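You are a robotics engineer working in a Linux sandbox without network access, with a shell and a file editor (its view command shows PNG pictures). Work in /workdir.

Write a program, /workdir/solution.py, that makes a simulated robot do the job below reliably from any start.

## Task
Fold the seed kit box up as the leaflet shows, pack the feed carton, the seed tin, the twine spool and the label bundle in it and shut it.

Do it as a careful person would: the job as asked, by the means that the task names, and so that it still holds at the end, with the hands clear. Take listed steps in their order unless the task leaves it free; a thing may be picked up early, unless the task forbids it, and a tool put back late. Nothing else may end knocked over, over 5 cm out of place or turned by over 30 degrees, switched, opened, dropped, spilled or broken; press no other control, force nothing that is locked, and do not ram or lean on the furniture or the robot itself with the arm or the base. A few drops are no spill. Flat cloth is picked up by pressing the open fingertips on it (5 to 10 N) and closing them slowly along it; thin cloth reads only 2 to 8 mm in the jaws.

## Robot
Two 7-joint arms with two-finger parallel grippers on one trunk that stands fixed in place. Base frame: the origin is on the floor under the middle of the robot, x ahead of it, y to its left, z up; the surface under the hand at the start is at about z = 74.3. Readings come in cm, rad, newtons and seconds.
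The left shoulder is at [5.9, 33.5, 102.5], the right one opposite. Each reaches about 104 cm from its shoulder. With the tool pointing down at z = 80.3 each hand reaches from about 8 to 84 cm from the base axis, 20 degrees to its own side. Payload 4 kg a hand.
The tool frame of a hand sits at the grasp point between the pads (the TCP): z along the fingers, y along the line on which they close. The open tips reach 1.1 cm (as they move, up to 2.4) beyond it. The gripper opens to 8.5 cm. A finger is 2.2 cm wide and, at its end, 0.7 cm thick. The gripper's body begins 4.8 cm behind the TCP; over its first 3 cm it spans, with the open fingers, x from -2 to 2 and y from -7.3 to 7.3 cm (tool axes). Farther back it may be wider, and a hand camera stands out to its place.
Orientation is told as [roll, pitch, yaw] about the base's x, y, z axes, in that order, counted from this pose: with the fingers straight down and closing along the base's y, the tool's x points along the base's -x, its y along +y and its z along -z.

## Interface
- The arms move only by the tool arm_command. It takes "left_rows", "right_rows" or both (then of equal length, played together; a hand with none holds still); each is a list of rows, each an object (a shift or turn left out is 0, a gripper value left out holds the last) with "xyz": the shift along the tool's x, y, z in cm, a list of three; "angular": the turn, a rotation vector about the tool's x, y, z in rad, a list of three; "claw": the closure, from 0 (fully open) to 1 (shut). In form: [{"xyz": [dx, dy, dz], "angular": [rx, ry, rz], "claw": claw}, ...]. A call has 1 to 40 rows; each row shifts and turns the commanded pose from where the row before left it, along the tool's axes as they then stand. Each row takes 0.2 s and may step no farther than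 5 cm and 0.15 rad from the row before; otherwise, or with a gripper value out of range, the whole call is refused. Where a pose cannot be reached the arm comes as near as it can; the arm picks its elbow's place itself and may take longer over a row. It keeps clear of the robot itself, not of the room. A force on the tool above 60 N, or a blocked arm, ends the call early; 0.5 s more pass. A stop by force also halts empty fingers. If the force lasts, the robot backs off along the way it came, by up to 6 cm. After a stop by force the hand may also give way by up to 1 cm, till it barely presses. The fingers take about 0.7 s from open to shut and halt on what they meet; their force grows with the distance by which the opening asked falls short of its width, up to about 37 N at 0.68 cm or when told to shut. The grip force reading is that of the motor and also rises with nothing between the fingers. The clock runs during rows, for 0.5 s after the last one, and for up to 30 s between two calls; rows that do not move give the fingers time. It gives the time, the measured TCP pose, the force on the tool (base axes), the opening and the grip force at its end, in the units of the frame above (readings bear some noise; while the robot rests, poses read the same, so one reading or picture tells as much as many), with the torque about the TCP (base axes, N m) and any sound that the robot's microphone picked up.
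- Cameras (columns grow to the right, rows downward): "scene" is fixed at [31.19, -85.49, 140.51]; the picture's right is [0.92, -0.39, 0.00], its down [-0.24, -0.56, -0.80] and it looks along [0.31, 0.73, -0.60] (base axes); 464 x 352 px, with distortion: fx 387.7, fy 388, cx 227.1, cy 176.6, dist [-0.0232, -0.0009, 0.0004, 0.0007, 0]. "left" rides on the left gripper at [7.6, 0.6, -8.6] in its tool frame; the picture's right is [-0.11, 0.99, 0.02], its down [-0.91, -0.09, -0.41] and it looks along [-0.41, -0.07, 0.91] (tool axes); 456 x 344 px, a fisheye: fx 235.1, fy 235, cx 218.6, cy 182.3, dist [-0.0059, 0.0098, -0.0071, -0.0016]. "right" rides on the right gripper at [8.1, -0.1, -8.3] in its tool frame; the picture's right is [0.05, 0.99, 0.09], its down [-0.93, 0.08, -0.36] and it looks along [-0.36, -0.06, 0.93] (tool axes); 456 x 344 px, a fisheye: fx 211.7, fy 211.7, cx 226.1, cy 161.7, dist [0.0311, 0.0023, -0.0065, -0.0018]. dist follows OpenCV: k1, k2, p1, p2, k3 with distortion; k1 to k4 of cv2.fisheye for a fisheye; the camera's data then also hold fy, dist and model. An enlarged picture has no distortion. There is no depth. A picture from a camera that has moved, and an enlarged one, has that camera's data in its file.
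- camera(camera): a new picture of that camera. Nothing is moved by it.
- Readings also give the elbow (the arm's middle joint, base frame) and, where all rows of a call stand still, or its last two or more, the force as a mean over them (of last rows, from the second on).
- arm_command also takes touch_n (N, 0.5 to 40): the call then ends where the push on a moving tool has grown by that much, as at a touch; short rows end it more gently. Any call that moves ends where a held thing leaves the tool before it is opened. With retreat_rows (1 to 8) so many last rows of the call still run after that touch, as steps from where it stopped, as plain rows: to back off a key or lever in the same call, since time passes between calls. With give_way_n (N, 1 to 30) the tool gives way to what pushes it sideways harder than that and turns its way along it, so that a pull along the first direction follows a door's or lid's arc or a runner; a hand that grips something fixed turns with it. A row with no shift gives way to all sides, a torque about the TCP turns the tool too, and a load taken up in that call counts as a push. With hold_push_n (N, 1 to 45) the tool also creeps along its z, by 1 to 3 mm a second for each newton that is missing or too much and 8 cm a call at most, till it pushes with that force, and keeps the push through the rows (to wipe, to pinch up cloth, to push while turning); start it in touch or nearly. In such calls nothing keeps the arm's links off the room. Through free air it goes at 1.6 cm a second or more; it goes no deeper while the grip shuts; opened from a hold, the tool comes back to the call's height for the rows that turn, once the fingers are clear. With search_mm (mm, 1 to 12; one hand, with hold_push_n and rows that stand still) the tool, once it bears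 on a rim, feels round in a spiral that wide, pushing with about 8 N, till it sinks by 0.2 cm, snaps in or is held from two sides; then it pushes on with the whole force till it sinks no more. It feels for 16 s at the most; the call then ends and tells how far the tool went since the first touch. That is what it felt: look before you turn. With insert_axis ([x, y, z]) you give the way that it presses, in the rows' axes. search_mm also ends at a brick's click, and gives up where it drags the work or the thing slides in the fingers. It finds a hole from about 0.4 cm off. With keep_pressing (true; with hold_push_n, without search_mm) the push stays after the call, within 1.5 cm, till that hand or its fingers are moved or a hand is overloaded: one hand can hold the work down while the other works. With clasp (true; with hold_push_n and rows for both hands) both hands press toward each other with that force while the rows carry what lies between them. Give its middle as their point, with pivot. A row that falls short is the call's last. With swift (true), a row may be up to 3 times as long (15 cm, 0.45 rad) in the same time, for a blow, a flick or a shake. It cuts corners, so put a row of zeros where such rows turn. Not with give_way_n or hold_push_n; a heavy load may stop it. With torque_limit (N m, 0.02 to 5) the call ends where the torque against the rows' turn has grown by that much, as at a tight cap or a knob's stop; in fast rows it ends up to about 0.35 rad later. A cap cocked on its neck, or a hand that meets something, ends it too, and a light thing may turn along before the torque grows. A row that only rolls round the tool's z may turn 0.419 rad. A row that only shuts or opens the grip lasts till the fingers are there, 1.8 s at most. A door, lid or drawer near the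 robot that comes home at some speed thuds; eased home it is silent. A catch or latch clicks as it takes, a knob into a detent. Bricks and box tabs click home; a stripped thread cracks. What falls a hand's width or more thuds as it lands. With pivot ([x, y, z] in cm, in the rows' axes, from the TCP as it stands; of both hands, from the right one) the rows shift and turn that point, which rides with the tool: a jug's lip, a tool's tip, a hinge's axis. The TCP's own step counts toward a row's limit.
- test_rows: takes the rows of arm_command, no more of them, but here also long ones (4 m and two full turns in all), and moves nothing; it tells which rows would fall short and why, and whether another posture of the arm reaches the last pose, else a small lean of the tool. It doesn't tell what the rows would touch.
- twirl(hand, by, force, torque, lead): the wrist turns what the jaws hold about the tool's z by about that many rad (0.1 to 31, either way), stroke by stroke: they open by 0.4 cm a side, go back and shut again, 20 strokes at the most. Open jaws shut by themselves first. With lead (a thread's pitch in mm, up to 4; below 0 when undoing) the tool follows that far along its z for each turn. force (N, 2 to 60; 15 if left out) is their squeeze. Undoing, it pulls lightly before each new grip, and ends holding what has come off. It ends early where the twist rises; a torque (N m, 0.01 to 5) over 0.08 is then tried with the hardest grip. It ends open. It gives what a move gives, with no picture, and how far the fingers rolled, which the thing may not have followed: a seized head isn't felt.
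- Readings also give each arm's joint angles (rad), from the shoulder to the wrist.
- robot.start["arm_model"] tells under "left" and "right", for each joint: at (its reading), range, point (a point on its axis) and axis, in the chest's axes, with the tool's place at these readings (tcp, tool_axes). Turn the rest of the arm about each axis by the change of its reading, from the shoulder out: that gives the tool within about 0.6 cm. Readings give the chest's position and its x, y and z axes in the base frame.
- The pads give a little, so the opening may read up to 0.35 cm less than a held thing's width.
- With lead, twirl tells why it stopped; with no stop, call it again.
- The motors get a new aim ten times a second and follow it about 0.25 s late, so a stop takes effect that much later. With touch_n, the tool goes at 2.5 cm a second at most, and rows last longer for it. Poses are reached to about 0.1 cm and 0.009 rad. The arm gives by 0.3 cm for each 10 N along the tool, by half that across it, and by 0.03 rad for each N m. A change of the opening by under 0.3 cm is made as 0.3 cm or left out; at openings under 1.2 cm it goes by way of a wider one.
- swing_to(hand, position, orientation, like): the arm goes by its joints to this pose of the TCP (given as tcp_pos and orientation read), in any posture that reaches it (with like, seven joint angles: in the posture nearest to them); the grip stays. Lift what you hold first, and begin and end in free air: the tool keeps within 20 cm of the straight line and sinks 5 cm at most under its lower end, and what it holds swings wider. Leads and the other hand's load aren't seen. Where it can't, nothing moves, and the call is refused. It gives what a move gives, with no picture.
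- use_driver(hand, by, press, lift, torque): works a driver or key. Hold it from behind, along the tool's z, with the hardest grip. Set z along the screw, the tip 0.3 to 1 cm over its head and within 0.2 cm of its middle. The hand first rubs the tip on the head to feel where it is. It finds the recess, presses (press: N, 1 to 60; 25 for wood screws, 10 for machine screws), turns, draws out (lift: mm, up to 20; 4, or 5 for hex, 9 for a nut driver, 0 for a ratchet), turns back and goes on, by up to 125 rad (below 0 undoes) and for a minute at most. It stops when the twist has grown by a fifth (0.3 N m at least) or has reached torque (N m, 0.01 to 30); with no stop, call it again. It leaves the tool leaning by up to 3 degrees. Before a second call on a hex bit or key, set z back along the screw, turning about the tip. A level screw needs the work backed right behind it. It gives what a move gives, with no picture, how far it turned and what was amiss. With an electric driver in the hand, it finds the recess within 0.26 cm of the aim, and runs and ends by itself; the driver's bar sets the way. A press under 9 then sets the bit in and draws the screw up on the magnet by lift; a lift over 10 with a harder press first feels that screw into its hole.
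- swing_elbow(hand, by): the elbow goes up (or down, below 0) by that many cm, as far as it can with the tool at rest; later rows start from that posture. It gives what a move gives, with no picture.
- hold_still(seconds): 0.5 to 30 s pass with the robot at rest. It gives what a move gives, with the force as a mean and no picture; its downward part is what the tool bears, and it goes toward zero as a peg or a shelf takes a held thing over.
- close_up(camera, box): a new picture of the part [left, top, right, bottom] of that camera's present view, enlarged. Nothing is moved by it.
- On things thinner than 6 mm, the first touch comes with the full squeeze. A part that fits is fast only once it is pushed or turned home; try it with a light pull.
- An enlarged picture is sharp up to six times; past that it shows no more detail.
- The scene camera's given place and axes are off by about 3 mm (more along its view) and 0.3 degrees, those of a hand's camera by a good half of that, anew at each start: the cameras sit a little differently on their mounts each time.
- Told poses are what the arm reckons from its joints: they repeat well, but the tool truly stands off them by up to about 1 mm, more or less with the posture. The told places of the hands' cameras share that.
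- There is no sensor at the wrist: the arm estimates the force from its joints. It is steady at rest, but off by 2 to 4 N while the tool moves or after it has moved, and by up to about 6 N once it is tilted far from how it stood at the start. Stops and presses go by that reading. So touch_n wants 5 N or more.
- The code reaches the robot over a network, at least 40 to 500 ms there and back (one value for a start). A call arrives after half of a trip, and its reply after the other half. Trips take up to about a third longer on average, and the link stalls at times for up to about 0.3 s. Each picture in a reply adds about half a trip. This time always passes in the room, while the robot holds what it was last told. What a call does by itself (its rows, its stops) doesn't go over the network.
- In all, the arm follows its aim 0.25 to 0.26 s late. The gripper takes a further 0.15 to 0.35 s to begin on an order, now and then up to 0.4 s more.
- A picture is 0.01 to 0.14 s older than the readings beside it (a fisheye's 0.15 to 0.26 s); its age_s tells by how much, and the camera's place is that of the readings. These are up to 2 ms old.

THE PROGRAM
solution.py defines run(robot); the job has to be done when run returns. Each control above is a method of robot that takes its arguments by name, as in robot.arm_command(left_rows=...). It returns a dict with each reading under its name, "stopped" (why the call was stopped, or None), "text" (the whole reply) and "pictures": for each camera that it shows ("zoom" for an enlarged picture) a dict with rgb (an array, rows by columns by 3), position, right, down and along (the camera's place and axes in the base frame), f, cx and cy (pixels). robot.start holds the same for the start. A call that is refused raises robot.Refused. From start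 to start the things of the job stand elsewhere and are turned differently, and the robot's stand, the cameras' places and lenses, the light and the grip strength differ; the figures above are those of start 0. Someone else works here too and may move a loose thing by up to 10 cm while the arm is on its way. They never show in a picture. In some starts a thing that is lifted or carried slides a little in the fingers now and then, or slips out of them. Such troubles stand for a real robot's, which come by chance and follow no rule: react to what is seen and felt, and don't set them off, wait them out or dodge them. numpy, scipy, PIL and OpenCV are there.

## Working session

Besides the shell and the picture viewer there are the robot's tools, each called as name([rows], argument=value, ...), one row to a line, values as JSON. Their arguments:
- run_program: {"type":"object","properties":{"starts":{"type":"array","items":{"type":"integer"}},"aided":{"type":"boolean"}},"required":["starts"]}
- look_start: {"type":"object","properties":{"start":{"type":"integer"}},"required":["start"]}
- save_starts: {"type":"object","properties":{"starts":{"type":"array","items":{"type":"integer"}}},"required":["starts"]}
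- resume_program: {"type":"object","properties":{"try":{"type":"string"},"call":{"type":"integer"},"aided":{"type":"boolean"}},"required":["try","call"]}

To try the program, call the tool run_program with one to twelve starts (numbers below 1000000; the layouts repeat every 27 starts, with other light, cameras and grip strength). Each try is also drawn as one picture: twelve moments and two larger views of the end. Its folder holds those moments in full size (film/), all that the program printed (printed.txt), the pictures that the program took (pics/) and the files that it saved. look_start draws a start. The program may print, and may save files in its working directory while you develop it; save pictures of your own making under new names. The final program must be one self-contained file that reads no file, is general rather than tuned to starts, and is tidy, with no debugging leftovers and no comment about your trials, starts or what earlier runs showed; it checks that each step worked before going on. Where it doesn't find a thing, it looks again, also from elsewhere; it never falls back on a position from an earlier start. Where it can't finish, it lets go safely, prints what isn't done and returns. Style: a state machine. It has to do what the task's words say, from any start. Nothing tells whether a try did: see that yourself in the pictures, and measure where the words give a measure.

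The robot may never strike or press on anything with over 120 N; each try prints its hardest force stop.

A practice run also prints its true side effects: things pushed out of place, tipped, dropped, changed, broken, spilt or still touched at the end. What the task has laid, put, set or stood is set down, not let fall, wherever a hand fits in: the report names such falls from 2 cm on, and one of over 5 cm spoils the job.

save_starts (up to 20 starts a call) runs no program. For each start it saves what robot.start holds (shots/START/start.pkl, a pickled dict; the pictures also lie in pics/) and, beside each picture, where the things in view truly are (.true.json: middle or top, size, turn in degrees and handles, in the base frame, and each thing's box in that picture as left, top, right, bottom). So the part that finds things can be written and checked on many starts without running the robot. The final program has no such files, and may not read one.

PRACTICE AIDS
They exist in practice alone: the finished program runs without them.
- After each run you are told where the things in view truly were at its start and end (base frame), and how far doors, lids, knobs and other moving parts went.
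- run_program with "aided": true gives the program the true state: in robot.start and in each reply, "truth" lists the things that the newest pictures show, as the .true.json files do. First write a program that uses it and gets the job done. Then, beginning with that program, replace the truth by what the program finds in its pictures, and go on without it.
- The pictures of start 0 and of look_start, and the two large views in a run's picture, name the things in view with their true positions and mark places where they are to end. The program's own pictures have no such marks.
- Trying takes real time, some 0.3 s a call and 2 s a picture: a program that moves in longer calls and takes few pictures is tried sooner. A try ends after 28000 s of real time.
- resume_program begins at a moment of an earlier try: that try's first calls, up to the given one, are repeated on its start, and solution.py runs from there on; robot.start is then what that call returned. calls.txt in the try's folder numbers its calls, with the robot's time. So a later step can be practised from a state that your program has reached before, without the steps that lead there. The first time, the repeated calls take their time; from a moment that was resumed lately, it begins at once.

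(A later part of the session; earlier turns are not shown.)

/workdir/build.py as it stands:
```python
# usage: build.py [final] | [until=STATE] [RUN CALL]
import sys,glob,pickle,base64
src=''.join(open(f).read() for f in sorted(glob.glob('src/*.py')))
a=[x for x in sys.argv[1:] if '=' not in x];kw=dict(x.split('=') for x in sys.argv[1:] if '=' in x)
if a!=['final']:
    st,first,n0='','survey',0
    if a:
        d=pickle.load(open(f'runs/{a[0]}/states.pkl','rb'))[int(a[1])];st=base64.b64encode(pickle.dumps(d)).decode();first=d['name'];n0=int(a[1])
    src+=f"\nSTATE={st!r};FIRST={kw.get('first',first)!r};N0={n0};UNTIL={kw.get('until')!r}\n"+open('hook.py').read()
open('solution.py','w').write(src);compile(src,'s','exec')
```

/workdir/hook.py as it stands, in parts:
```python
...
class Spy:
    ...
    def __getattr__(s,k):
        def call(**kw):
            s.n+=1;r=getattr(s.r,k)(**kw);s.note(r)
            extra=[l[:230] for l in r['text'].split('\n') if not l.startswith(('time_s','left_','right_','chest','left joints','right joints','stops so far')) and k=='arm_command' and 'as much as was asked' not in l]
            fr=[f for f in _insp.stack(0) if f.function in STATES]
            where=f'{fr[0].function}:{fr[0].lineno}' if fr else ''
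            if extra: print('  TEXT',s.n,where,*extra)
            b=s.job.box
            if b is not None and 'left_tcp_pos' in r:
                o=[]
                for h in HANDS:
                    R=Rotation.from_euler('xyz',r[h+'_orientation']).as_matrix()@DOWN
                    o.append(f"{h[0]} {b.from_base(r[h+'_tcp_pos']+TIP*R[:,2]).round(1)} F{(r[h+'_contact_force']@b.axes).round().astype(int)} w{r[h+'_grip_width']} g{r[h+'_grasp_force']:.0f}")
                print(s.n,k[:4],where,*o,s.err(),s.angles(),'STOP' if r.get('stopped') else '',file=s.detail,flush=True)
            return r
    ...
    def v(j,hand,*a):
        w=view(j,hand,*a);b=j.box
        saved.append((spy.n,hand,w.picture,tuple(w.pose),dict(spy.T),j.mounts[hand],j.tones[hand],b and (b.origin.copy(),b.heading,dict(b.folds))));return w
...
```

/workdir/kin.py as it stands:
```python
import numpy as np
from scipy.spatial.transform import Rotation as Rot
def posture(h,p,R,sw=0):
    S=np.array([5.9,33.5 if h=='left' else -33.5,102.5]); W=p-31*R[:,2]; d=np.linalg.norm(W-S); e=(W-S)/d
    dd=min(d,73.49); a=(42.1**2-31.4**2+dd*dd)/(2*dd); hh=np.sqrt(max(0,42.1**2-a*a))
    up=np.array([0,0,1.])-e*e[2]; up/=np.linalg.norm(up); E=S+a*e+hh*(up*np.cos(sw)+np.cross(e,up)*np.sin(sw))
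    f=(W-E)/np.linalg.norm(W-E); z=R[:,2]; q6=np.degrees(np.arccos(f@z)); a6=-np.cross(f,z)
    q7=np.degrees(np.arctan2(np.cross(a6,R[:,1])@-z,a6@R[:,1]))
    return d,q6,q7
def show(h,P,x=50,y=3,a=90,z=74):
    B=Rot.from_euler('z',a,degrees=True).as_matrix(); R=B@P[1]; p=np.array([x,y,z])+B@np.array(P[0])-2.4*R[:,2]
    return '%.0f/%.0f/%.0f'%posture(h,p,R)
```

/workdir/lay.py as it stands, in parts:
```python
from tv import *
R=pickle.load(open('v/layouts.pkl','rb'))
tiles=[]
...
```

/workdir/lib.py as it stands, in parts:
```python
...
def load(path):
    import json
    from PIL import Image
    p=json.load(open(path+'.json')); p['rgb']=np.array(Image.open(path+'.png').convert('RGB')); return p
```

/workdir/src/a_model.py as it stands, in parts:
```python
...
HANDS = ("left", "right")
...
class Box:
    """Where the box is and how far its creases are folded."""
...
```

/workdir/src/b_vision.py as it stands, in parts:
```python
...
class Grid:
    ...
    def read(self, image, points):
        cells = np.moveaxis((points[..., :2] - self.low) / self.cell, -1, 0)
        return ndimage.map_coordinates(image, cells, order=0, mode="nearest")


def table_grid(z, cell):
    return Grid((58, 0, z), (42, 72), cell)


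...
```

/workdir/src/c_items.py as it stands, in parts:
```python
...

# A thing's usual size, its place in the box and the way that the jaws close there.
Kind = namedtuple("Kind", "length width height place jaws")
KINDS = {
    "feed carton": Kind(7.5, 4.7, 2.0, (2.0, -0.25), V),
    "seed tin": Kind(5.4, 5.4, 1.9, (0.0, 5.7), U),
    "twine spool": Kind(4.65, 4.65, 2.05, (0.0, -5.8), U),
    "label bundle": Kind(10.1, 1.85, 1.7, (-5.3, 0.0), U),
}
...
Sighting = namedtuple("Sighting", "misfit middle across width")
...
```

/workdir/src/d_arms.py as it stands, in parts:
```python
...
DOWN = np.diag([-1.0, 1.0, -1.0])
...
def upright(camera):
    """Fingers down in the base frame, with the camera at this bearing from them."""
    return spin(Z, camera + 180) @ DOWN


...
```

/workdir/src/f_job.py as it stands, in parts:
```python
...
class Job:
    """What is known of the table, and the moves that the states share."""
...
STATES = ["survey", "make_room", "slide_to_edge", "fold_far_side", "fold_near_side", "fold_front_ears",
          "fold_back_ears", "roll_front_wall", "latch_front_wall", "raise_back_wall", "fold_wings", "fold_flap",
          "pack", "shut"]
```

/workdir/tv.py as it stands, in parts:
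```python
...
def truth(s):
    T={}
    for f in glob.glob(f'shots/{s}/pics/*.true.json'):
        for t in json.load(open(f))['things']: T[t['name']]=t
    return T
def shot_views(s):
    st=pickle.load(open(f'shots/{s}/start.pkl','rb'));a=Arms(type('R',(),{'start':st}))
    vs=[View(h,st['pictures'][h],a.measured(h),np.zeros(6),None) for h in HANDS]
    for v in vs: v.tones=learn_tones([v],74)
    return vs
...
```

run_program(starts=[17], aided=true)

```text
start 17: the program ran to its end; ended at 24 s after 12 calls; force stops 0; side effects: none; picture: runs/045_start17/film.png
truly, at the start (base frame, cm): seed kit box middle [60.4, 3.7, 74.1], turned 163.0 degrees; feed carton middle [70.6, 27.3, 75.0], turned 174.0 degrees; seed kit box inside top [60.4, 3.5, 74.3], turned 163.0 degrees; seed tin middle [48.3, 33.0, 75.0], turned 90.0 degrees; twine spool middle [72.2, -20.5, 74.9], turned 4.0 degrees; label bundle middle [47.0, -36.2, 74.8], turned 128.0 degrees; seed kit box lid flap middle [51.3, -25.9, 74.1], turned to 0.0 degrees (shut 90.0, open 0.0); seed kit box lid middle [54.2, -16.5, 74.1], turned to 0.0 degrees (shut 90.0, open 0.0); seed kit box right lid wing middle [43.4, -13.5, 74.1], turned to 0.0 degrees (shut 90.0, open 0.0); seed kit box right front ear middle [51.8, 17.6, 74.1], turned to -0.0 degrees (shut 90.0, open 0.0); seed kit box left lid wing middle [64.9, -20.1, 74.1], turned to 0.0 degrees (shut 90.0, open 0.0); seed kit box back wall middle [57.2, -6.7, 74.1], turned to -0.0 degrees (shut 90.0, open 0.0); seed kit box right side middle [48.6, 7.3, 74.1], turned to 0.0 degrees (shut 90.0, open 0.0); seed kit box inner wall middle [65.3, 19.7, 74.1], turned to -0.0 degrees (shut 90.0, open 0.0); seed kit box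 wall top middle [64.5, 16.9, 74.1], turned to -0.0 degrees (shut 90.0, open 0.0); seed kit box front wall middle [63.6, 14.0, 74.1], turned to -0.0 degrees (shut 90.0, open 0.0)
truly, at the end (base frame, cm): seed kit box middle [60.4, 3.7, 74.1], turned 163.0 degrees; feed carton middle [70.6, 27.3, 75.0], turned 174.0 degrees; seed kit box inside top [60.4, 3.5, 74.3], turned 163.0 degrees; seed tin middle [48.3, 33.0, 75.0], turned 90.0 degrees; twine spool middle [72.2, -20.5, 74.9], turned 4.0 degrees; label bundle middle [47.0, -36.2, 74.8], turned 128.0 degrees; seed kit box lid middle [54.2, -16.5, 74.1], turned to -0.0 degrees (shut 90.0, open 0.0); seed kit box front wall middle [63.6, 14.0, 74.1], turned to -0.0 degrees (shut 90.0, open 0.0); seed kit box wall top middle [64.5, 16.9, 74.1], turned to -0.0 degrees (shut 90.0, open 0.0); seed kit box left lid wing middle [64.9, -20.1, 74.1], turned to 0.0 degrees (shut 90.0, open 0.0); seed kit box right front ear middle [51.8, 17.6, 74.1], turned to -0.0 degrees (shut 90.0, open 0.0); seed kit box back wall middle [57.2, -6.7, 74.1], turned to -0.0 degrees (shut 90.0, open 0.0); seed kit box inner wall middle [65.3, 19.7, 74.1], turned to 0.0 degrees (shut 90.0, open 0.0); seed kit box right side middle [48.6, 7.3, 74.1], turned to -0.0 degrees (shut 90.0, open 0.0); seed kit box left back ear middle [69.0, -10.2, 74.1], turned to 0.0 degrees (shut 90.0, open 0.0); seed kit box lid flap middle [51.3, -25.9, 74.1], turned to 0.0 degrees (shut 90.0, open 0.0)
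truly, parts that move: seed kit box lid flap turns from 90 (shut) to 0 (open) degrees: 0 at the start, 0 to 0 on the way, 0 at the end; seed kit box lid turns from 90 (shut) to 0 (open) degrees: 0 at the start, 0 to 0 on the way, -0 at the end; seed kit box right lid wing turns from 90 (shut) to 0 (open) degrees: 0 at the start, 0 to 0 on the way, 0 at the end; seed kit box right front ear turns from 90 (shut) to 0 (open) degrees: -0 at the start, -0 to -0 on the way, -0 at the end; seed kit box left lid wing turns from 90 (shut) to 0 (open) degrees: 0 at the start, 0 to 0 on the way, 0 at the end; seed kit box back wall turns from 90 (shut) to 0 (open) degrees: -0 at the start, -0 to -0 on the way, -0 at the end; seed kit box right side turns from 90 (shut) to 0 (open) degrees: 0 at the start, 0 to 0 on the way, -0 at the end; seed kit box inner wall turns from 90 (shut) to 0 (open) degrees: -0 at the start, -0 to -0 on the way, 0 at the end
0-12 survey err [-0.02 -0.03] 0.0 t0 q0.00 
12-12 make_room err [-0.02 -0.03] 0.0 t0 q0.00 
Traceback (most recent call last):
  File "solution.py", line 1154, in run
    for name in STATES[STATES.index(FIRST):]: getattr(j,name)()
                                              ~~~~~~~~~~~~~~~^^
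  File "solution.py", line 1140, in g
    try: return f(j,*a)
                ~^^^^^^
  File "solution.py", line 859, in make_room
    if self.table.read(lane, middle[None])[0] > kind.radius + 2:
                                                ^^^^^^^^^^^
AttributeError: 'Kind' object has no attribute 'radius'

box [60.38  3.73 73.97] 72.97196848397948 edge [ 0.11 39.7 ] feed c [25.5 -2.9  1. ] seed t [24.4 20.1  1. ] twine  [-19.7 -18.4   0.9] label  [-42.1   1.1   0.8]
```

```bash
cd /workdir && python3 - <<'EOF'
p='src/c_items.py';s=open(p).read()
s=s.replace('''# A thing's usual size, its place in the box and the way that the jaws close there.
Kind = namedtuple("Kind", "length width height place jaws")''','''# A thing's usual size, the room it needs round its middle, its place in the box and the jaws' line there.
Kind = namedtuple("Kind", "length width height radius place jaws")''')
s=s.replace("4.7, 2.0, (","4.7, 2.0, 4.7, (").replace("5.4, 1.9, (","5.4, 1.9, 2.9, (").replace("4.65, 2.05, (","4.65, 2.05, 2.5, (").replace("1.85, 1.7, (","1.85, 1.7, 5.5, (")
open(p,'w').write(s)
EOF
cat > dry.py <<'EOF'
# offline kinematic dry run over layouts
from tv import *
import kin,inspect
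for f in sorted(glob.glob('src/[e-z]_*.py')): exec(compile(open(f).read(),f,'exec'))
L=pickle.load(open('v/layouts.pkl','rb'));L[6]=(L[6][0],L[6][1],np.array([.08,31.1]))
def seg(a,b,c,d):
    t=np.linspace(0,1,12)[:,None];return np.linalg.norm((a+t*(b-a))[:,None]-(c+t*(d-c))[None],axis=2).min()
class Fake:
    Refused=KeyError
    def __init__(s,st):
        s.start=st;s.P={h:[np.array(st[h+'_tcp_pos'],float),upright(0)] for h in HANDS};s.bad={};s.q={};s.start={**st,**s.rep()}
    def rep(s):
        r={'text':'','stopped':None}
        for h,(p,R) in s.P.items(): r.update({h+'_tcp_pos':p.copy(),h+'_orientation':Rotation.from_matrix(R@DOWN).as_euler('xyz'),h+'_grip_width':2,h+'_grasp_force':25,h+'_contact_force':[0,0,0]})
        return r
    def arm_command(s,**k):
        fr=sys._getframe()
        while fr.f_code.co_name not in STATES: fr=fr.f_back
        w=f'{fr.f_code.co_name}:{fr.f_lineno}'
        def flag(key,val): s.bad[w,key]=max(s.bad.get((w,key),-999),round(val))
        for i in range(40):
            for h in HANDS:
                rows=k.get(h+'_rows',[])
                if i>=len(rows): continue
                r=rows[i];assert np.linalg.norm(r['xyz'])<=5 and np.linalg.norm(r.get('angular',0))<=.15 and 0<=r.get('claw',0)<=1
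                P=s.P[h];P[0]=P[0]+P[1]@r['xyz'];P[1]=P[1]@Rotation.from_rotvec(r.get('angular',[0,0,0])).as_matrix()
                d,q6,q7=kin.posture(h,*P)
                if d>72.8: flag(h[0]+'far',d)
                if d<25.5: flag(h[0]+'near',-d)
                if q6>114: flag(h[0]+'q6',q6)
                if abs(q7)>160: flag(h[0]+'q7',abs(q7))
            (p,R),(q,S)=s.P.values();g=seg(p-8*R[:,2],p-31*R[:,2],q-8*S[:,2],q-31*S[:,2])
            if g<15: flag('hands',-g)
        return s.rep()
    def hold_still(s,**k): return s.rep()
    swing_elbow=hold_still
if __name__=='__main__':
  for s in map(int,sys.argv[1:] or range(20)):
    f=Fake(pickle.load(open(f'shots/{s}/start.pkl','rb')));j=Job(f);T=truth(s)
    j.box=Box(L[s][0],L[s][1],{});j.edge=L[s][2];j.table=table_grid(j.box.origin[2],.4);x,y=j.table.points[...,0]-np.polyval(j.edge,j.table.points[...,1]),j.table.points[...,1]
    j.bare=(x>0)&(x<42)&(abs(y)<55);j.items={n:Sighting(0,np.array([*T[n]['centre'][:2],j.table.z+KINDS[n].height]),T[n]['yaw']+90,T[n]['size'][1]+.2) for n in KINDS}
    j.view=lambda *a:None;j.check_grip=lambda *a,**k:None;j.arms.clicks=2
    fit_box=lambda v,b,*a,**k:(b,1);likeliest=lambda v,b:b[0];find_item=lambda n,*a:j.items[n]
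    for n in STATES[1:]:
        old={n:v.middle for n,v in j.items.items()};getattr(j,n)()
        if n=='make_room': mv=[f"{n[:5]}{old[n][:2].round()}>{v.middle[:2].round()}" for n,v in j.items.items() if v.middle is not old[n]]
    print(s,*mv,'|',*[f'{a}/{b}{abs(c)}' for (a,b),c in f.bad.items()])
EOF
python3 dry.py; python3 build.py
```

```text
0 seed [57. 21.]>[64. 24.] | fold_far_side:280/lq7171 fold_far_side:281/lq7165 roll_front_wall:344/rq7177 pack:419/rq7177
1 label[ 44. -31.]>[ 44. -40.] | fold_far_side:280/lq7171 fold_far_side:281/lq7165 roll_front_wall:344/rq7176 pack:419/rq7178
2 label[ 56. -44.]>[ 51. -45.] | fold_far_side:280/lq7173 fold_far_side:281/lq7167 roll_front_wall:344/rq7179
3 twine[53. 21.]>[53. 28.] | fold_far_side:280/lq7168 fold_far_side:281/lq7173 roll_front_wall:344/rq7179 pack:419/rfar74
4 feed [ 62. -40.]>[ 64. -41.] | fold_far_side:280/lq7172 fold_far_side:281/lq7165 roll_front_wall:344/rq7178
5 label[ 44. -35.]>[ 48. -39.] | fold_far_side:280/lq7170 fold_far_side:281/lq7165 roll_front_wall:344/rq7178
6 seed [58. 21.]>[64. 23.] | fold_far_side:280/lq7171 fold_far_side:281/lq7164 roll_front_wall:344/rq7177
7 twine[49. 35.]>[49. 36.] label[67. 27.]>[70. 29.] | fold_far_side:280/rq7174 fold_far_side:281/rq7168 roll_front_wall:344/lq7180
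8 feed [ 66. -20.]>[ 62. -36.] twine[57. 17.]>[64. 23.] | fold_far_side:280/lq7173 fold_far_side:281/lq7167 roll_front_wall:344/rq7179
9 | fold_far_side:268/lfar73 fold_far_side:271/lfar73 fold_far_side:273/lfar73 fold_far_side:280/lq7171 fold_far_side:281/lq7177 roll_front_wall:344/rq7178 pack:419/lfar73 pack:419/rfar74
10 label[49. 26.]>[49. 32.] | fold_far_side:280/lq7176 fold_far_side:281/lq7169 roll_front_wall:344/rq7179
11 | fold_far_side:280/lq7175 fold_far_side:281/lq7169 roll_front_wall:344/rq7179
12 feed [ 67. -35.]>[ 67. -37.] | fold_far_side:280/lq7176 fold_far_side:281/lq7178 roll_front_wall:344/rq7178 pack:419/lfar74
13 feed [50. 20.]>[50. 31.] | fold_far_side:280/lq7169 fold_far_side:281/lq7166 roll_front_wall:344/rq7178
14 twine[54. 24.]>[54. 28.] | fold_far_side:280/lq7173 fold_far_side:281/lq7178 roll_front_wall:344/rq7178
15 | fold_far_side:280/lq7170 fold_far_side:281/lq7165 roll_front_wall:344/rq7179
16 label[ 40. -29.]>[ 56. -39.] | fold_far_side:280/lq7176 fold_far_side:281/lq7169 roll_front_wall:344/rq7179
17 feed [71. 27.]>[71. 29.] label[ 47. -36.]>[ 47. -40.] | fold_far_side:280/lq7166 fold_far_side:281/lq7169 roll_front_wall:344/rq7177
18 feed [ 55. -34.]>[ 57. -38.] | fold_far_side:280/lq7169 fold_far_side:281/lq7166 roll_front_wall:344/rq7178
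19 label[ 48. -35.]>[ 48. -39.] | fold_far_side:280/lq7172 fold_far_side:281/lq7166 roll_front_wall:344/rq7178 pack:419/rq7178
```

run_program(starts=[17], aided=true)

```text
start 17: the program ran to its end; ended at 329 s after 118 calls; force stops 0; side effects: kit box is still touched; kit box left back ear is still touched; picture: runs/046_start17/film.png
truly, at the start (base frame, cm): seed kit box middle [60.4, 3.7, 74.1], turned 163.0 degrees; feed carton middle [70.6, 27.3, 75.0], turned 174.0 degrees; seed kit box inside top [60.4, 3.5, 74.3], turned 163.0 degrees; seed tin middle [48.3, 33.0, 75.0], turned 90.0 degrees; twine spool middle [72.2, -20.5, 74.9], turned 4.0 degrees; label bundle middle [47.0, -36.2, 74.8], turned 128.0 degrees; seed kit box lid flap middle [51.3, -25.9, 74.1], turned to 0.0 degrees (shut 90.0, open 0.0); seed kit box lid middle [54.2, -16.5, 74.1], turned to 0.0 degrees (shut 90.0, open 0.0); seed kit box right lid wing middle [43.4, -13.5, 74.1], turned to 0.0 degrees (shut 90.0, open 0.0); seed kit box right front ear middle [51.8, 17.6, 74.1], turned to -0.0 degrees (shut 90.0, open 0.0); seed kit box left lid wing middle [64.9, -20.1, 74.1], turned to 0.0 degrees (shut 90.0, open 0.0); seed kit box back wall middle [57.2, -6.7, 74.1], turned to -0.0 degrees (shut 90.0, open 0.0); seed kit box right side middle [48.6, 7.3, 74.1], turned to 0.0 degrees (shut 90.0, open 0.0); seed kit box inner wall middle [65.3, 19.7, 74.1], turned to -0.0 degrees (shut 90.0, open 0.0); seed kit box wall top middle [64.5, 16.9, 74.1], turned to -0.0 degrees (shut 90.0, open 0.0); seed kit box front wall middle [63.6, 14.0, 74.1], turned to -0.0 degrees (shut 90.0, open 0.0)
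truly, at the end (base frame, cm): seed kit box middle [50.8, 3.1, 74.1], turned -180.0 degrees; feed carton middle [71.1, 29.0, 75.0], turned 174.0 degrees; seed kit box inside top [50.8, 2.9, 74.3], turned -180.0 degrees; seed tin middle [48.3, 33.0, 75.0], turned 90.0 degrees; twine spool middle [72.7, -23.6, 74.9], turned 4.0 degrees; label bundle middle [47.2, -39.7, 74.8], turned 128.0 degrees; seed kit box left back ear middle [57.9, -4.4, 77.1], turned to 96.8 degrees (shut 90.0, open 0.0); seed kit box front wall middle [50.8, 13.9, 74.1], turned to 0.3 degrees (shut 90.0, open 0.0); seed kit box wall top middle [50.7, 16.9, 74.1], turned to -0.0 degrees (shut 90.0, open 0.0); seed kit box left front ear middle [57.8, 11.3, 77.1], turned to 82.4 degrees (shut 90.0, open 0.0); seed kit box right front ear middle [43.5, 11.2, 77.3], turned to 83.0 degrees (shut 90.0, open 0.0); seed kit box back wall middle [50.8, -7.8, 74.1], turned to -0.0 degrees (shut 90.0, open 0.0); seed kit box left side middle [60.7, 3.1, 76.8], turned to 83.7 degrees (shut 90.0, open 0.0); seed kit box inner wall middle [50.7, 19.8, 74.2], turned to -0.0 degrees (shut 90.0, open 0.0); seed kit box right side middle [40.6, 3.0, 76.7], turned to 79.1 degrees (shut 90.0, open 0.0); seed kit box lid middle [50.9, -18.1, 74.1], turned to -0.0 degrees (shut 90.0, open 0.0)
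truly, parts that move: seed kit box lid flap turns from 90 (shut) to 0 (open) degrees: 0 at the start, 0 to 0.6 on the way, 0.6 at the end; seed kit box lid turns from 90 (shut) to 0 (open) degrees: 0 at the start, -0.3 to 0.2 on the way, -0 at the end; seed kit box right lid wing turns from 90 (shut) to 0 (open) degrees: 0 at the start, -0.8 to 1.1 on the way, 1.1 at the end; seed kit box right front ear turns from 90 (shut) to 0 (open) degrees: -0 at the start, -0.5 to 140.8 on the way, 83 at the end; seed kit box left lid wing turns from 90 (shut) to 0 (open) degrees: 0 at the start, 0 to 0.5 on the way, 0.5 at the end; seed kit box back wall turns from 90 (shut) to 0 (open) degrees: -0 at the start, -1.6 to 9.1 on the way, -0 at the end; seed kit box right side turns from 90 (shut) to 0 (open) degrees: 0 at the start, -4.7 to 133.7 on the way, 79.1 at the end; seed kit box inner wall turns from 90 (shut) to 0 (open) degrees: -0 at the start, -0 to -0 on the way, -0 at the end
0-12 survey err [-0.03 -0.01] 0.0 t0 q0.00 
  TEXT 19 make_room:865 stopped in row 1 (left hand): the held thing left the tool; the commanded pose is now the measured one
12-39 make_room err [-0.03 -0.01] 0.0 t0 q0.00 
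39-51 slide_to_edge err [-0.06 -0.13] 0.6 t0 q0.87 Rw-1
51-69 fold_far_side err [ 0.01 -0.18] -0.2 t0 q0.87 Ls86 Rs1 Lfe-7 Lbe-7
69-90 fold_near_side err [-0.01 -0.16] -0.1 t0 q0.92 Ls85 Rs79 Lfe-7 Lbe-7 Rw1
90-113 fold_front_ears err [-0.   -0.16] 0.2 t0 q0.92 Ls84 Rs79 Lfe82 Rfe83 Lbe-7 Rw1
  TEXT 118 fold_back_ears:964 right hand out of reach, approached as far as the arm can: row 16 (row 16: joint 7 at its end (1 is at the shoulder); short by 0.5 cm and 0.122 rad)
  SETBACK 118 an arm fell short
113-118 fold_back_ears err [-0.   -0.06] -0.8 t0 q0.92 Ls84 Rs79 Lfe82 Rfe83 Lbe97 Rw1
box [50.74  3.1  73.96] 90.7818015860835 edge [ 0.11 39.7 ] feed c [ 25.6 -20.7   1. ] seed t [29.9  2.   1. ] twine  [-27.  -21.6   0.9] label  [-42.7   4.1   0.8]
```

```bash
cd /workdir && sed -n '14,22p;24,30p;33,39p' runs/046_start17/detail.txt | cut -c1-175; sed -n '74,82p' runs/046_start17/detail.txt| cut -c1-215; tail -3 runs/046_start17/calls.txt | cut -c1-300; python3 -c "
import pickle;st=pickle.load(open('shots/17/start.pkl','rb'));import numpy as np
for k in ('at','range','point','axis'): print(k,np.round(st['arm_model']['right'][k],2).tolist())"
```

```text
25 arm_ make_room:865 l [22.1 24.  23.9] F[2 1 1] w5.72 g0 r [-19.6 -18.4   0.3] F[-1  0  0] w6.63 g0 err [-0.03 -0.01] 0.0 t0  
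26 arm_ make_room:865 l [22.1 24.  23.9] F[2 1 1] w5.72 g0 r [-19.6 -18.4   0.3] F[-1  0  1] w4.63 g19 err [-0.03 -0.01] 0.0 t0  
27 arm_ make_room:865 l [22.1 24.  23.9] F[2 1 1] w5.72 g0 r [-22.5 -19.8   1.8] F[-1  0 -1] w4.63 g19 err [-0.03 -0.01] 0.0 t0  
28 arm_ make_room:865 l [22.1 24.  23.9] F[2 1 1] w5.72 g0 r [-22.5 -19.8   0.3] F[-1  1  2] w4.63 g19 err [-0.03 -0.01] 0.0 t0  
29 arm_ make_room:865 l [22.1 24.  23.9] F[2 1 1] w5.72 g0 r [-22.5 -19.8   0.2] F[-1  0  1] w5.64 g0 err [-0.03 -0.01] 0.0 t0  
30 arm_ make_room:865 l [22.1 24.  23.9] F[2 0 1] w5.72 g0 r [-22.5 -19.8  21.3] F[-2  1  0] w5.64 g0 err [-0.03 -0.01] 0.0 t0  
31 arm_ make_room:865 l [22.1 24.  23.9] F[2 0 1] w5.72 g0 r [-43.5   6.9  11.8] F[-1  0  1] w8.53 g0 err [-0.03 -0.01] 0.0 t0  
33 arm_ make_room:865 l [22.1 24.  23.9] F[2 0 1] w5.72 g0 r [-42.    1.1   3.6] F[-1 -1  1] w3.85 g0 err [-0.03 -0.01] 0.0 t0  
34 arm_ make_room:865 l [22.1 24.  23.9] F[2 0 1] w5.72 g0 r [-42.    1.1   0.6] F[-1 -1  0] w3.85 g0 err [-0.03 -0.01] 0.0 t0  
36 arm_ make_room:865 l [22.1 24.  23.9] F[2 0 1] w5.72 g0 r [-45.3   0.    2.1] F[ 0 -1 -1] w1.77 g18 err [-0.03 -0.01] 0.0 t0  
37 arm_ make_room:865 l [22.1 24.  23.9] F[2 0 1] w5.72 g0 r [-45.3  -0.1   0.6] F[0 0 2] w1.77 g18 err [-0.03 -0.01] 0.0 t0  STOP
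38 arm_ make_room:865 l [22.1 24.  23.9] F[2 0 1] w5.72 g0 r [-45.3  -0.1   0.6] F[0 0 1] w2.76 g0 err [-0.03 -0.01] 0.0 t0  
39 arm_ make_room:865 l [22.1 23.9 23.9] F[ 2 -1  0] w5.72 g0 r [-45.4  -0.1  21.5] F[0 0 0] w2.76 g0 err [-0.03 -0.01] 0.0 t0  
40 arm_ slide_to_edge:885 l [-15.6  13.6   0.7] F[ 1 -1  0] w0.0 g28 r [-15.5 -13.5   0.6] F[-1  1  0] w0.0 g31 err [-0.03 -0.01] 0.0 t0  
41 arm_ slide_to_edge:886 l [-15.6  13.6   0. ] F[2 1 3] w0.0 g29 r [-15.6 -13.5  -0. ] F[-2  0  6] w0.0 g30 err [-0.03 -0.01] 0.0 t0  
42 arm_ slide_to_edge:887 l [-15.1  12.7   0. ] F[0 2 4] w0.0 g28 r [-14.8 -12.4  -0. ] F[-4 -4  2] w0.0 g30 err [-0.03 -0.01] 0.0 t0  
45 arm_ slide_to_edge:891 l [-0.   8.  20.1] F[ 1 -1  2] w0.0 g29 r [  0.  -14.9  19.9] F[-2  1 -2] w0.0 g30 err [-0.11  0.11] 1.2 t0 Rw-1 
46 arm_ slide_to_edge:892 l [ 9.  -0.1 22. ] F[ 1 -1  0] w8.48 g0 r [-22.1  -0.1  24. ] F[ 0  0 -1] w8.53 g0 err [-0.11  0.11] 1.2 t0 Rw-1 
49 arm_ slide_to_edge:892 l [ 8.9 -0.  22. ] F[ 1  0 -1] w8.48 g0 r [-22.   -0.1  23.9] F[0 1 0] w8.53 g0 err [-0.11  0.11] 1.2 t0 Rw-1 
50 swin slide_to_edge:892 l [ 9.  0. 22.] F[ 1 -1  0] w8.48 g0 r [-22.   -0.1  23.9] F[0 1 0] w8.53 g0 err [-0.11  0.11] 1.2 t0 Rw-1 
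51 swin slide_to_edge:892 l [ 9.  0. 22.] F[ 1 -1  0] w8.48 g0 r [-22.   -0.1  23.9] F[0 1 0] w8.53 g0 err [-0.11  0.11] 1.2 t0 Rw-1 
52 arm_ fold_far_side:903 l [  0.1 -12.2   4.5] F[1 1 1] w8.48 g0 r [-3.1 14.2  0.7] F[-1  0  0] w0.0 g30 err [-0.06 -0.13] 0.6 t0 Rw-1 
53 arm_ fold_far_side:905 l [  0.1 -12.2   4.5] F[0 1 2] w8.48 g0 r [-3.1 14.3 -1.2] F[0 0 2] w0.0 g31 err [-0.09  0.17] 0.6 t15 Rs-1 Rw-1 
92 arm_ fold_front_ears:961 l [ 8.9 -0.4 22. ] F[ 2 -1  0] w8.53 g0 r [-6.   0.1  0.5] F[-4  4 11] w0.0 g31 err [-0.01 -0.26] -0.1 t0 Ls85 Rs79 Lfe-7 Lbe-7 Rw1 
93 arm_ fold_front_ears:961 l [ 11.7 -10.    2.9] F[ 1 -1  1] w4.24 g0 r [-6.   0.1  0.5] F[-3  3 11] w0.0 g30 err [-0.01 -0.26] -0.1 t0 Ls85 Rs79 Lfe-7 Lbe-7 Rw1 
94 arm_ fold_front_ears:961 l [ 11.7 -10.1   3. ] F[ 2 -2  2] w0.31 g33 r [-6.   0.1  0.5] F[-3  3 11] w0.0 g30 err [-0.01 -0.26] -0.1 t0 Ls84 Rs79 Lbe-7 Rw1 
95 arm_ fold_front_ears:961 l [ 5.  -7.7  3.2] F[1 0 2] w0.29 g33 r [-5.9  0.   0.4] F[-3  2 10] w0.0 g30 err [ 0.09 -0.26] -0.1 t0 Ls84 Rs79 Lfe140 Lbe-7 Rw1 
96 hold fold_front_ears:961 l [ 5.  -7.7  3.2] F[2 0 2] w0.29 g33 r [-5.9  0.   0.4] F[-2  2 10] w0.0 g31 err [ 0.09 -0.26] -0.1 t0 Ls84 Rs79 Lfe140 Lbe-7 Rw1 
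97 arm_ fold_front_ears:961 l [ 8.3 -6.4  3.4] F[2 1 4] w0.31 g32 r [-5.9 -0.   0.4] F[-2  2 10] w0.0 g30 err [ 0.09 -0.26] -0.1 t0 Ls84 Rs79 Lfe85 Lbe-7 Rw1 
98 arm_ fold_front_ears:961 l [ 8.2 -6.4  3.3] F[2 0 2] w2.47 g0 r [-5.9 -0.   0.4] F[-2  2 10] w0.0 g31 err [ 0.09 -0.26] -0.1 t0 Ls84 Rs79 Lfe82 Lbe-7 Rw1 
99 arm_ fold_front_ears:961 l [ 8.2 -7.3 11.3] F[2 0 1] w2.47 g0 r [-5.9 -0.   0.4] F[-2  2 10] w0.0 g30 err [ 0.09 -0.26] -0.1 t0 Ls84 Rs79 Lfe82 Lbe-7 Rw1 
100 arm_ fold_front_ears:961 l [11.6  9.8  2.8] F[ 1 -1  0] w4.21 g0 r [-5.9 -0.   0.4] F[-2  2 10] w0.0 g30 err [ 0.09 -0.26] -0.1 t0 Ls84 Rs79 Lfe82 Lbe-7 Rw1 
116 321.7 s arm_command
117 324.1 s arm_command
118 328.5 s arm_command
at [-0.39, 0.53, -1.05, 1.4, 0.46, 1.47, 2.5]
range [[-3.05, 3.05], [-2.2, 2.2], [-3.05, 3.05], [0.03, 2.53], [-3.05, 3.05], [-2.04, 2.04], [-3.05, 3.05]]
point [[6.0, -33.0, -12.84], [5.8, -33.5, 0.0], [15.39, -38.09, 18.16], [24.9, -41.61, 36.61], [41.14, -28.65, 34.87], [49.55, -22.29, 33.85], [49.55, -22.27, 17.11]]
axis [[0.0, 0.0, 1.0], [0.38, 0.93, 0.0], [-0.47, 0.19, -0.86], [-0.51, 0.74, 0.44], [-0.79, -0.6, 0.1], [-0.6, 0.8, -0.0], [-0.0, -0.0, 1.0]]
```

```bash
cd /workdir; awk '$1>=13 && $1<=21' runs/046_start17/detail.txt | cut -c1-85; awk '$1>=70 && $1<=84' runs/046_start17/detail.txt| cut -c1-215
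python3 - <<'EOF'
p='/workdir/hook.py';s=open(p).read()
s=s.replace("'STOP' if r.get('stopped') else '',file","'STOP' if r.get('stopped') else '','|',*[np.degrees(r[h+'_joint angles']).round().astype(int) for h in HANDS],file")
open(p,'w').write(s)
EOF
python3 build.py 046_start17 69 until=fold_front_ears
```

```text
13 arm_ make_room:865 l [23.7  3.  11.9] F[ 1 -1  0] w8.53 g0 r [-39.    5.3  24. ] F
15 arm_ make_room:865 l [25.5 -2.7  3.2] F[1 0 1] w7.05 g0 r [-39.    5.3  24. ] F[1 
16 arm_ make_room:865 l [25.4 -2.6  0. ] F[ 0 -2  1] w7.05 g0 r [-39.    5.2  24. ] F
17 arm_ make_room:865 l [25.5 -2.6  0.1] F[ 1 -2  1] w4.76 g10 r [-39.    5.3  24. ] 
18 arm_ make_room:865 l [27.5 -2.9  1.8] F[2 0 3] w4.97 g0 r [-39.    5.2  24. ] F[0 
19 arm_ make_room:865 l [27.5 -3.   1.9] F[2 0 2] w4.45 g0 r [-39.    5.3  24. ] F[0 
20 arm_ make_room:865 l [27.5 -3.   1.9] F[2 0 1] w5.72 g0 r [-39.    5.3  24. ] F[0 
21 arm_ make_room:865 l [27.5 -2.9 21.1] F[1 0 1] w5.72 g0 r [-39.    5.2  24. ] F[0 
70 arm_ fold_near_side:928 l [ 2.  -9.8  3.3] F[1 0 1] w4.24 g0 r [-12.1  12.   15.9] F[-2  0  1] w6.03 g0 err [ 0.01 -0.18] -0.2 t0 Ls86 Rs1 Lfe-7 Lbe-7 
71 arm_ fold_near_side:929 l [ 2.  -9.8  3.3] F[0 0 1] w0.29 g33 r [-12.1  12.   15.9] F[-1  0  1] w6.03 g0 err [ 0.01 -0.08] -0.2 t0 Ls88 Rs1 Lfe-7 Lbe-7 
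72 arm_ fold_near_side:930 l [  0.8 -10.    6.3] F[1 0 3] w0.29 g33 r [-12.1  12.   15.9] F[-1  0  1] w6.03 g0 err [-0.49 -0.18] -0.2 t13 Ls88 Rs1 Lfe-7 Lbe-6 Rbe5 B6 
73 arm_ fold_near_side:931 l [ 0.8 -9.9  6.2] F[1 0 3] w0.29 g33 r [ 3.7 13.3  2.3] F[-3  0 -1] w6.03 g0 err [-0.49 -0.18] -0.2 t13 Ls88 Rs1 Lfe-7 Lbe-7 Rbe5 B6 
74 arm_ fold_near_side:932 l [ 0.8 -9.8  6. ] F[2 0 2] w0.29 g33 r [ 3.7 13.2  2.4] F[-2 -1  1] w2.89 g1 err [-0.49 -0.08] -0.2 t12 Ls87 Rs-1 Lfe-7 Lbe-8 Rbe10 B9 
75 arm_ fold_near_side:933 l [  2.2 -10.3   3.5] F[-1 -5  2] w0.31 g33 r [ 4.  11.7  2.6] F[-1  5 -2] w2.89 g3 err [ 0.01 -0.68] -0.2 t8 Ls97 Rs1 Lfe-7 Lbe-7 Rbe1 F2 B-1 
76 arm_ fold_near_side:934 l [ 2.1 -9.9  3.4] F[ 0 -1  4] w0.29 g33 r [ 4.  11.3  2.7] F[ 1  1 -3] w0.44 g8 err [-0.09 -0.18] -0.2 t2 Ls89 Rs50 Lfe-7 Lbe-7 Rbe1 F2 B-2 
77 arm_ fold_near_side:935 l [ 2.1 -9.9  3.2] F[0 0 1] w2.99 g0 r [ 4.  11.3  2.7] F[-1  1 -3] w0.36 g8 err [-0.09  0.02] -0.2 t1 Ls86 Rs52 Lfe-7 Lbe-7 Rbe1 F1 B-1 
78 arm_ fold_near_side:935 l [  5.5 -10.1  10.5] F[0 0 0] w2.99 g0 r [ 4.  11.3  2.7] F[-1  1 -3] w0.36 g8 err [-0.09  0.02] -0.2 t1 Ls86 Rs52 Lfe-7 Lbe-7 Rbe1 F1 B-1 
79 arm_ fold_near_side:936 l [22.1 -5.  16. ] F[ 1 -1  0] w2.99 g0 r [ 3.9 11.3  2.7] F[-1  1 -3] w0.36 g7 err [-0.19  0.02] -0.2 t1 Ls86 Rs52 Lfe-7 Lbe-7 Rbe1 F1 B-1 Rw1 
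80 arm_ fold_near_side:937 l [22.1 -5.  16. ] F[ 0 -1  1] w2.99 g0 r [3.9 7.8 2.3] F[-1 -1  1] w0.31 g7 err [0.01 0.02] -0.2 t0 Ls85 Rs134 Lfe-7 Lbe-7 Rw1 
81 hold fold_near_side:937 l [22.1 -5.  16. ] F[ 0 -1  1] w2.99 g0 r [4.  7.8 2.3] F[-1  0  1] w0.31 g7 err [0.01 0.12] -0.2 t0 Ls85 Rs134 Lfe-7 Lbe-7 Rw1 
82 arm_ fold_near_side:938 l [22.1 -5.  16. ] F[ 0 -1  0] w2.99 g0 r [ 3.9 10.3  3.1] F[-1 -1 -2] w0.29 g8 err [0.11 0.12] -0.2 t0 Ls85 Rs80 Lfe-7 Lbe-7 Rw1 
83 arm_ fold_near_side:939 l [22.1 -5.  16. ] F[ 1 -1  0] w2.99 g0 r [ 4.  10.3  3.1] F[-1  0 -1] w2.99 g0 err [0.11 0.12] -0.2 t0 Ls85 Rs79 Lfe-7 Lbe-7 Rw1 
84 arm_ fold_near_side:939 l [22.1 -5.  16. ] F[ 0 -1  1] w2.99 g0 r [ 1.9 11.6 10.8] F[-1  0 -1] w2.99 g0 err [0.11 0.12] -0.2 t0 Ls85 Rs79 Lfe-7 Lbe-7 Rw1 
```

resume_program(try="046_start17", call=69, aided=true)

```text
start 17: the program ran to its end; ended at 194 s after 6 calls; force stops 0; side effects: kit box right side is still touched; kit box left side is still touched; picture: runs/047_start17/film.png
truly, at the start (base frame, cm): seed kit box middle [60.4, 3.7, 74.1], turned 163.0 degrees; feed carton middle [70.6, 27.3, 75.0], turned 174.0 degrees; seed kit box inside top [60.4, 3.5, 74.3], turned 163.0 degrees; seed tin middle [48.3, 33.0, 75.0], turned 90.0 degrees; twine spool middle [72.2, -20.5, 74.9], turned 4.0 degrees; label bundle middle [47.0, -36.2, 74.8], turned 128.0 degrees; seed kit box lid flap middle [51.3, -25.9, 74.1], turned to 0.0 degrees (shut 90.0, open 0.0); seed kit box lid middle [54.2, -16.5, 74.1], turned to 0.0 degrees (shut 90.0, open 0.0); seed kit box right lid wing middle [43.4, -13.5, 74.1], turned to 0.0 degrees (shut 90.0, open 0.0); seed kit box right front ear middle [51.8, 17.6, 74.1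], turned to -0.0 degrees (shut 90.0, open 0.0); seed kit box left lid wing middle [64.9, -20.1, 74.1], turned to 0.0 degrees (shut 90.0, open 0.0); seed kit box back wall middle [57.2, -6.7, 74.1], turned to -0.0 degrees (shut 90.0, open 0.0); seed kit box right side middle [48.6, 7.3, 74.1], turned to 0.0 degrees (shut 90.0, open 0.0); seed kit box inner wall middle [65.3, 19.7, 74.1], turned to -0.0 degrees (shut 90.0, open 0.0); seed kit box wall top middle [64.5, 16.9, 74.1], turned to -0.0 degrees (shut 90.0, open 0.0); seed kit box front wall middle [63.6, 14.0, 74.1], turned to -0.0 degrees (shut 90.0, open 0.0)
truly, at the end (base frame, cm): seed kit box middle [51.7, 2.7, 75.7], turned -180.0 degrees; feed carton middle [71.1, 29.0, 75.0], turned 174.0 degrees; seed kit box inside top [51.7, 2.6, 75.8], turned -180.0 degrees; seed tin middle [48.3, 33.0, 75.0], turned 90.0 degrees; twine spool middle [72.7, -23.6, 74.9], turned 4.0 degrees; label bundle middle [47.2, -39.7, 74.8], turned 128.0 degrees; seed kit box left side middle [61.3, 2.7, 77.7], turned to 93.3 degrees (shut 90.0, open 0.0); seed kit box right side middle [39.4, 2.6, 76.6], turned to 1.6 degrees (shut 90.0, open 0.0); seed kit box right front ear middle [39.4, 13.4, 77.2], turned to 0.2 degrees (shut 90.0, open 0.0); seed kit box left front ear middle [61.6, 13.4, 78.3], turned to -6.8 degrees (shut 90.0, open 0.0); seed kit box front wall middle [51.6, 13.6, 76.3], turned to 0.1 degrees (shut 90.0, open 0.0); seed kit box left back ear middle [61.7, -8.0, 77.0], turned to -6.3 degrees (shut 90.0, open 0.0); seed kit box right back ear middle [39.5, -8.1, 76.0], turned to 1.2 degrees (shut 90.0, open 0.0); seed kit box wall top middle [51.6, 16.5, 76.5], turned to -0.0 degrees (shut 90.0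, open 0.0); seed kit box back wall middle [51.7, -8.1, 75.1], turned to 1.4 degrees (shut 90.0, open 0.0); seed kit box inner wall middle [51.6, 19.5, 76.6], turned to -0.0 degrees (shut 90.0, open 0.0)
truly, parts that move: seed kit box lid flap turns from 90 (shut) to 0 (open) degrees: 0 at the start, 0 to 0 on the way, -0 at the end; seed kit box lid turns from 90 (shut) to 0 (open) degrees: 0 at the start, -0.3 to 0.2 on the way, 0.2 at the end; seed kit box right lid wing turns from 90 (shut) to 0 (open) degrees: 0 at the start, -0.8 to 0.5 on the way, 0.5 at the end; seed kit box right front ear turns from 90 (shut) to 0 (open) degrees: -0 at the start, -0.1 to 0.2 on the way, 0.2 at the end; seed kit box left lid wing turns from 90 (shut) to 0 (open) degrees: 0 at the start, 0 to 0 on the way, 0 at the end; seed kit box back wall turns from 90 (shut) to 0 (open) degrees: -0 at the start, -0.3 to 10.1 on the way, 1.4 at the end; seed kit box right side turns from 90 (shut) to 0 (open) degrees: 0 at the start, -4.7 to 1.6 on the way, 1.6 at the end; seed kit box inner wall turns from 90 (shut) to 0 (open) degrees: -0 at the start, -0 to -0 on the way, -0 at the end
  TEXT 75 fold_near_side:933 stopped in row 5 (right hand): the held thing left the tool; the commanded pose is now the measured one
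  SETBACK 75 stopped in row 5 (right hand): the held thing left the tool; the commanded pose is now the measured one
69-75 fold_near_side err [-0.09 -0.68] -0.2 t5 q0.00 Ls93 Rs2 Lfe-7 Lbe-6 Rbe1 B1
box [51.02  2.89 73.96] 90.1519879895037 edge [ 0.11 39.7 ] feed c [ 26.1 -20.1   1. ] seed t [30.1  2.6  1. ] twine  [-26.5 -21.6   0.9] label  [-42.6   3.9   0.8]
```

```bash
cd /workdir && d=$(ls -d runs/* | tail -1); awk -F'|' '{split($1,a," "); print a[1],a[2],a[3],$2}' $d/detail.txt
```

```text
70 arm_ fold_near_side:928  [ -5  60 -39  77  12  45  66] [ 12  25 -32 104  16  56  -7]
71 arm_ fold_near_side:929  [ -5  60 -39  77  12  45  66] [ 12  25 -32 104  16  56  -7]
72 arm_ fold_near_side:930  [  9  56 -30  67  17  59  55] [ 12  25 -32 104  16  56  -7]
73 arm_ fold_near_side:931  [  9  56 -30  67  17  59  55] [  44   51  -23  137  149   59 -113]
74 arm_ fold_near_side:932  [  8  56 -30  67  17  59  55] [  44   51  -23  137  149   59 -112]
75 arm_ fold_near_side:933  [  0  57 -35  74  14  49  62] [ 50  45 -18 130 132  43 -96]
```

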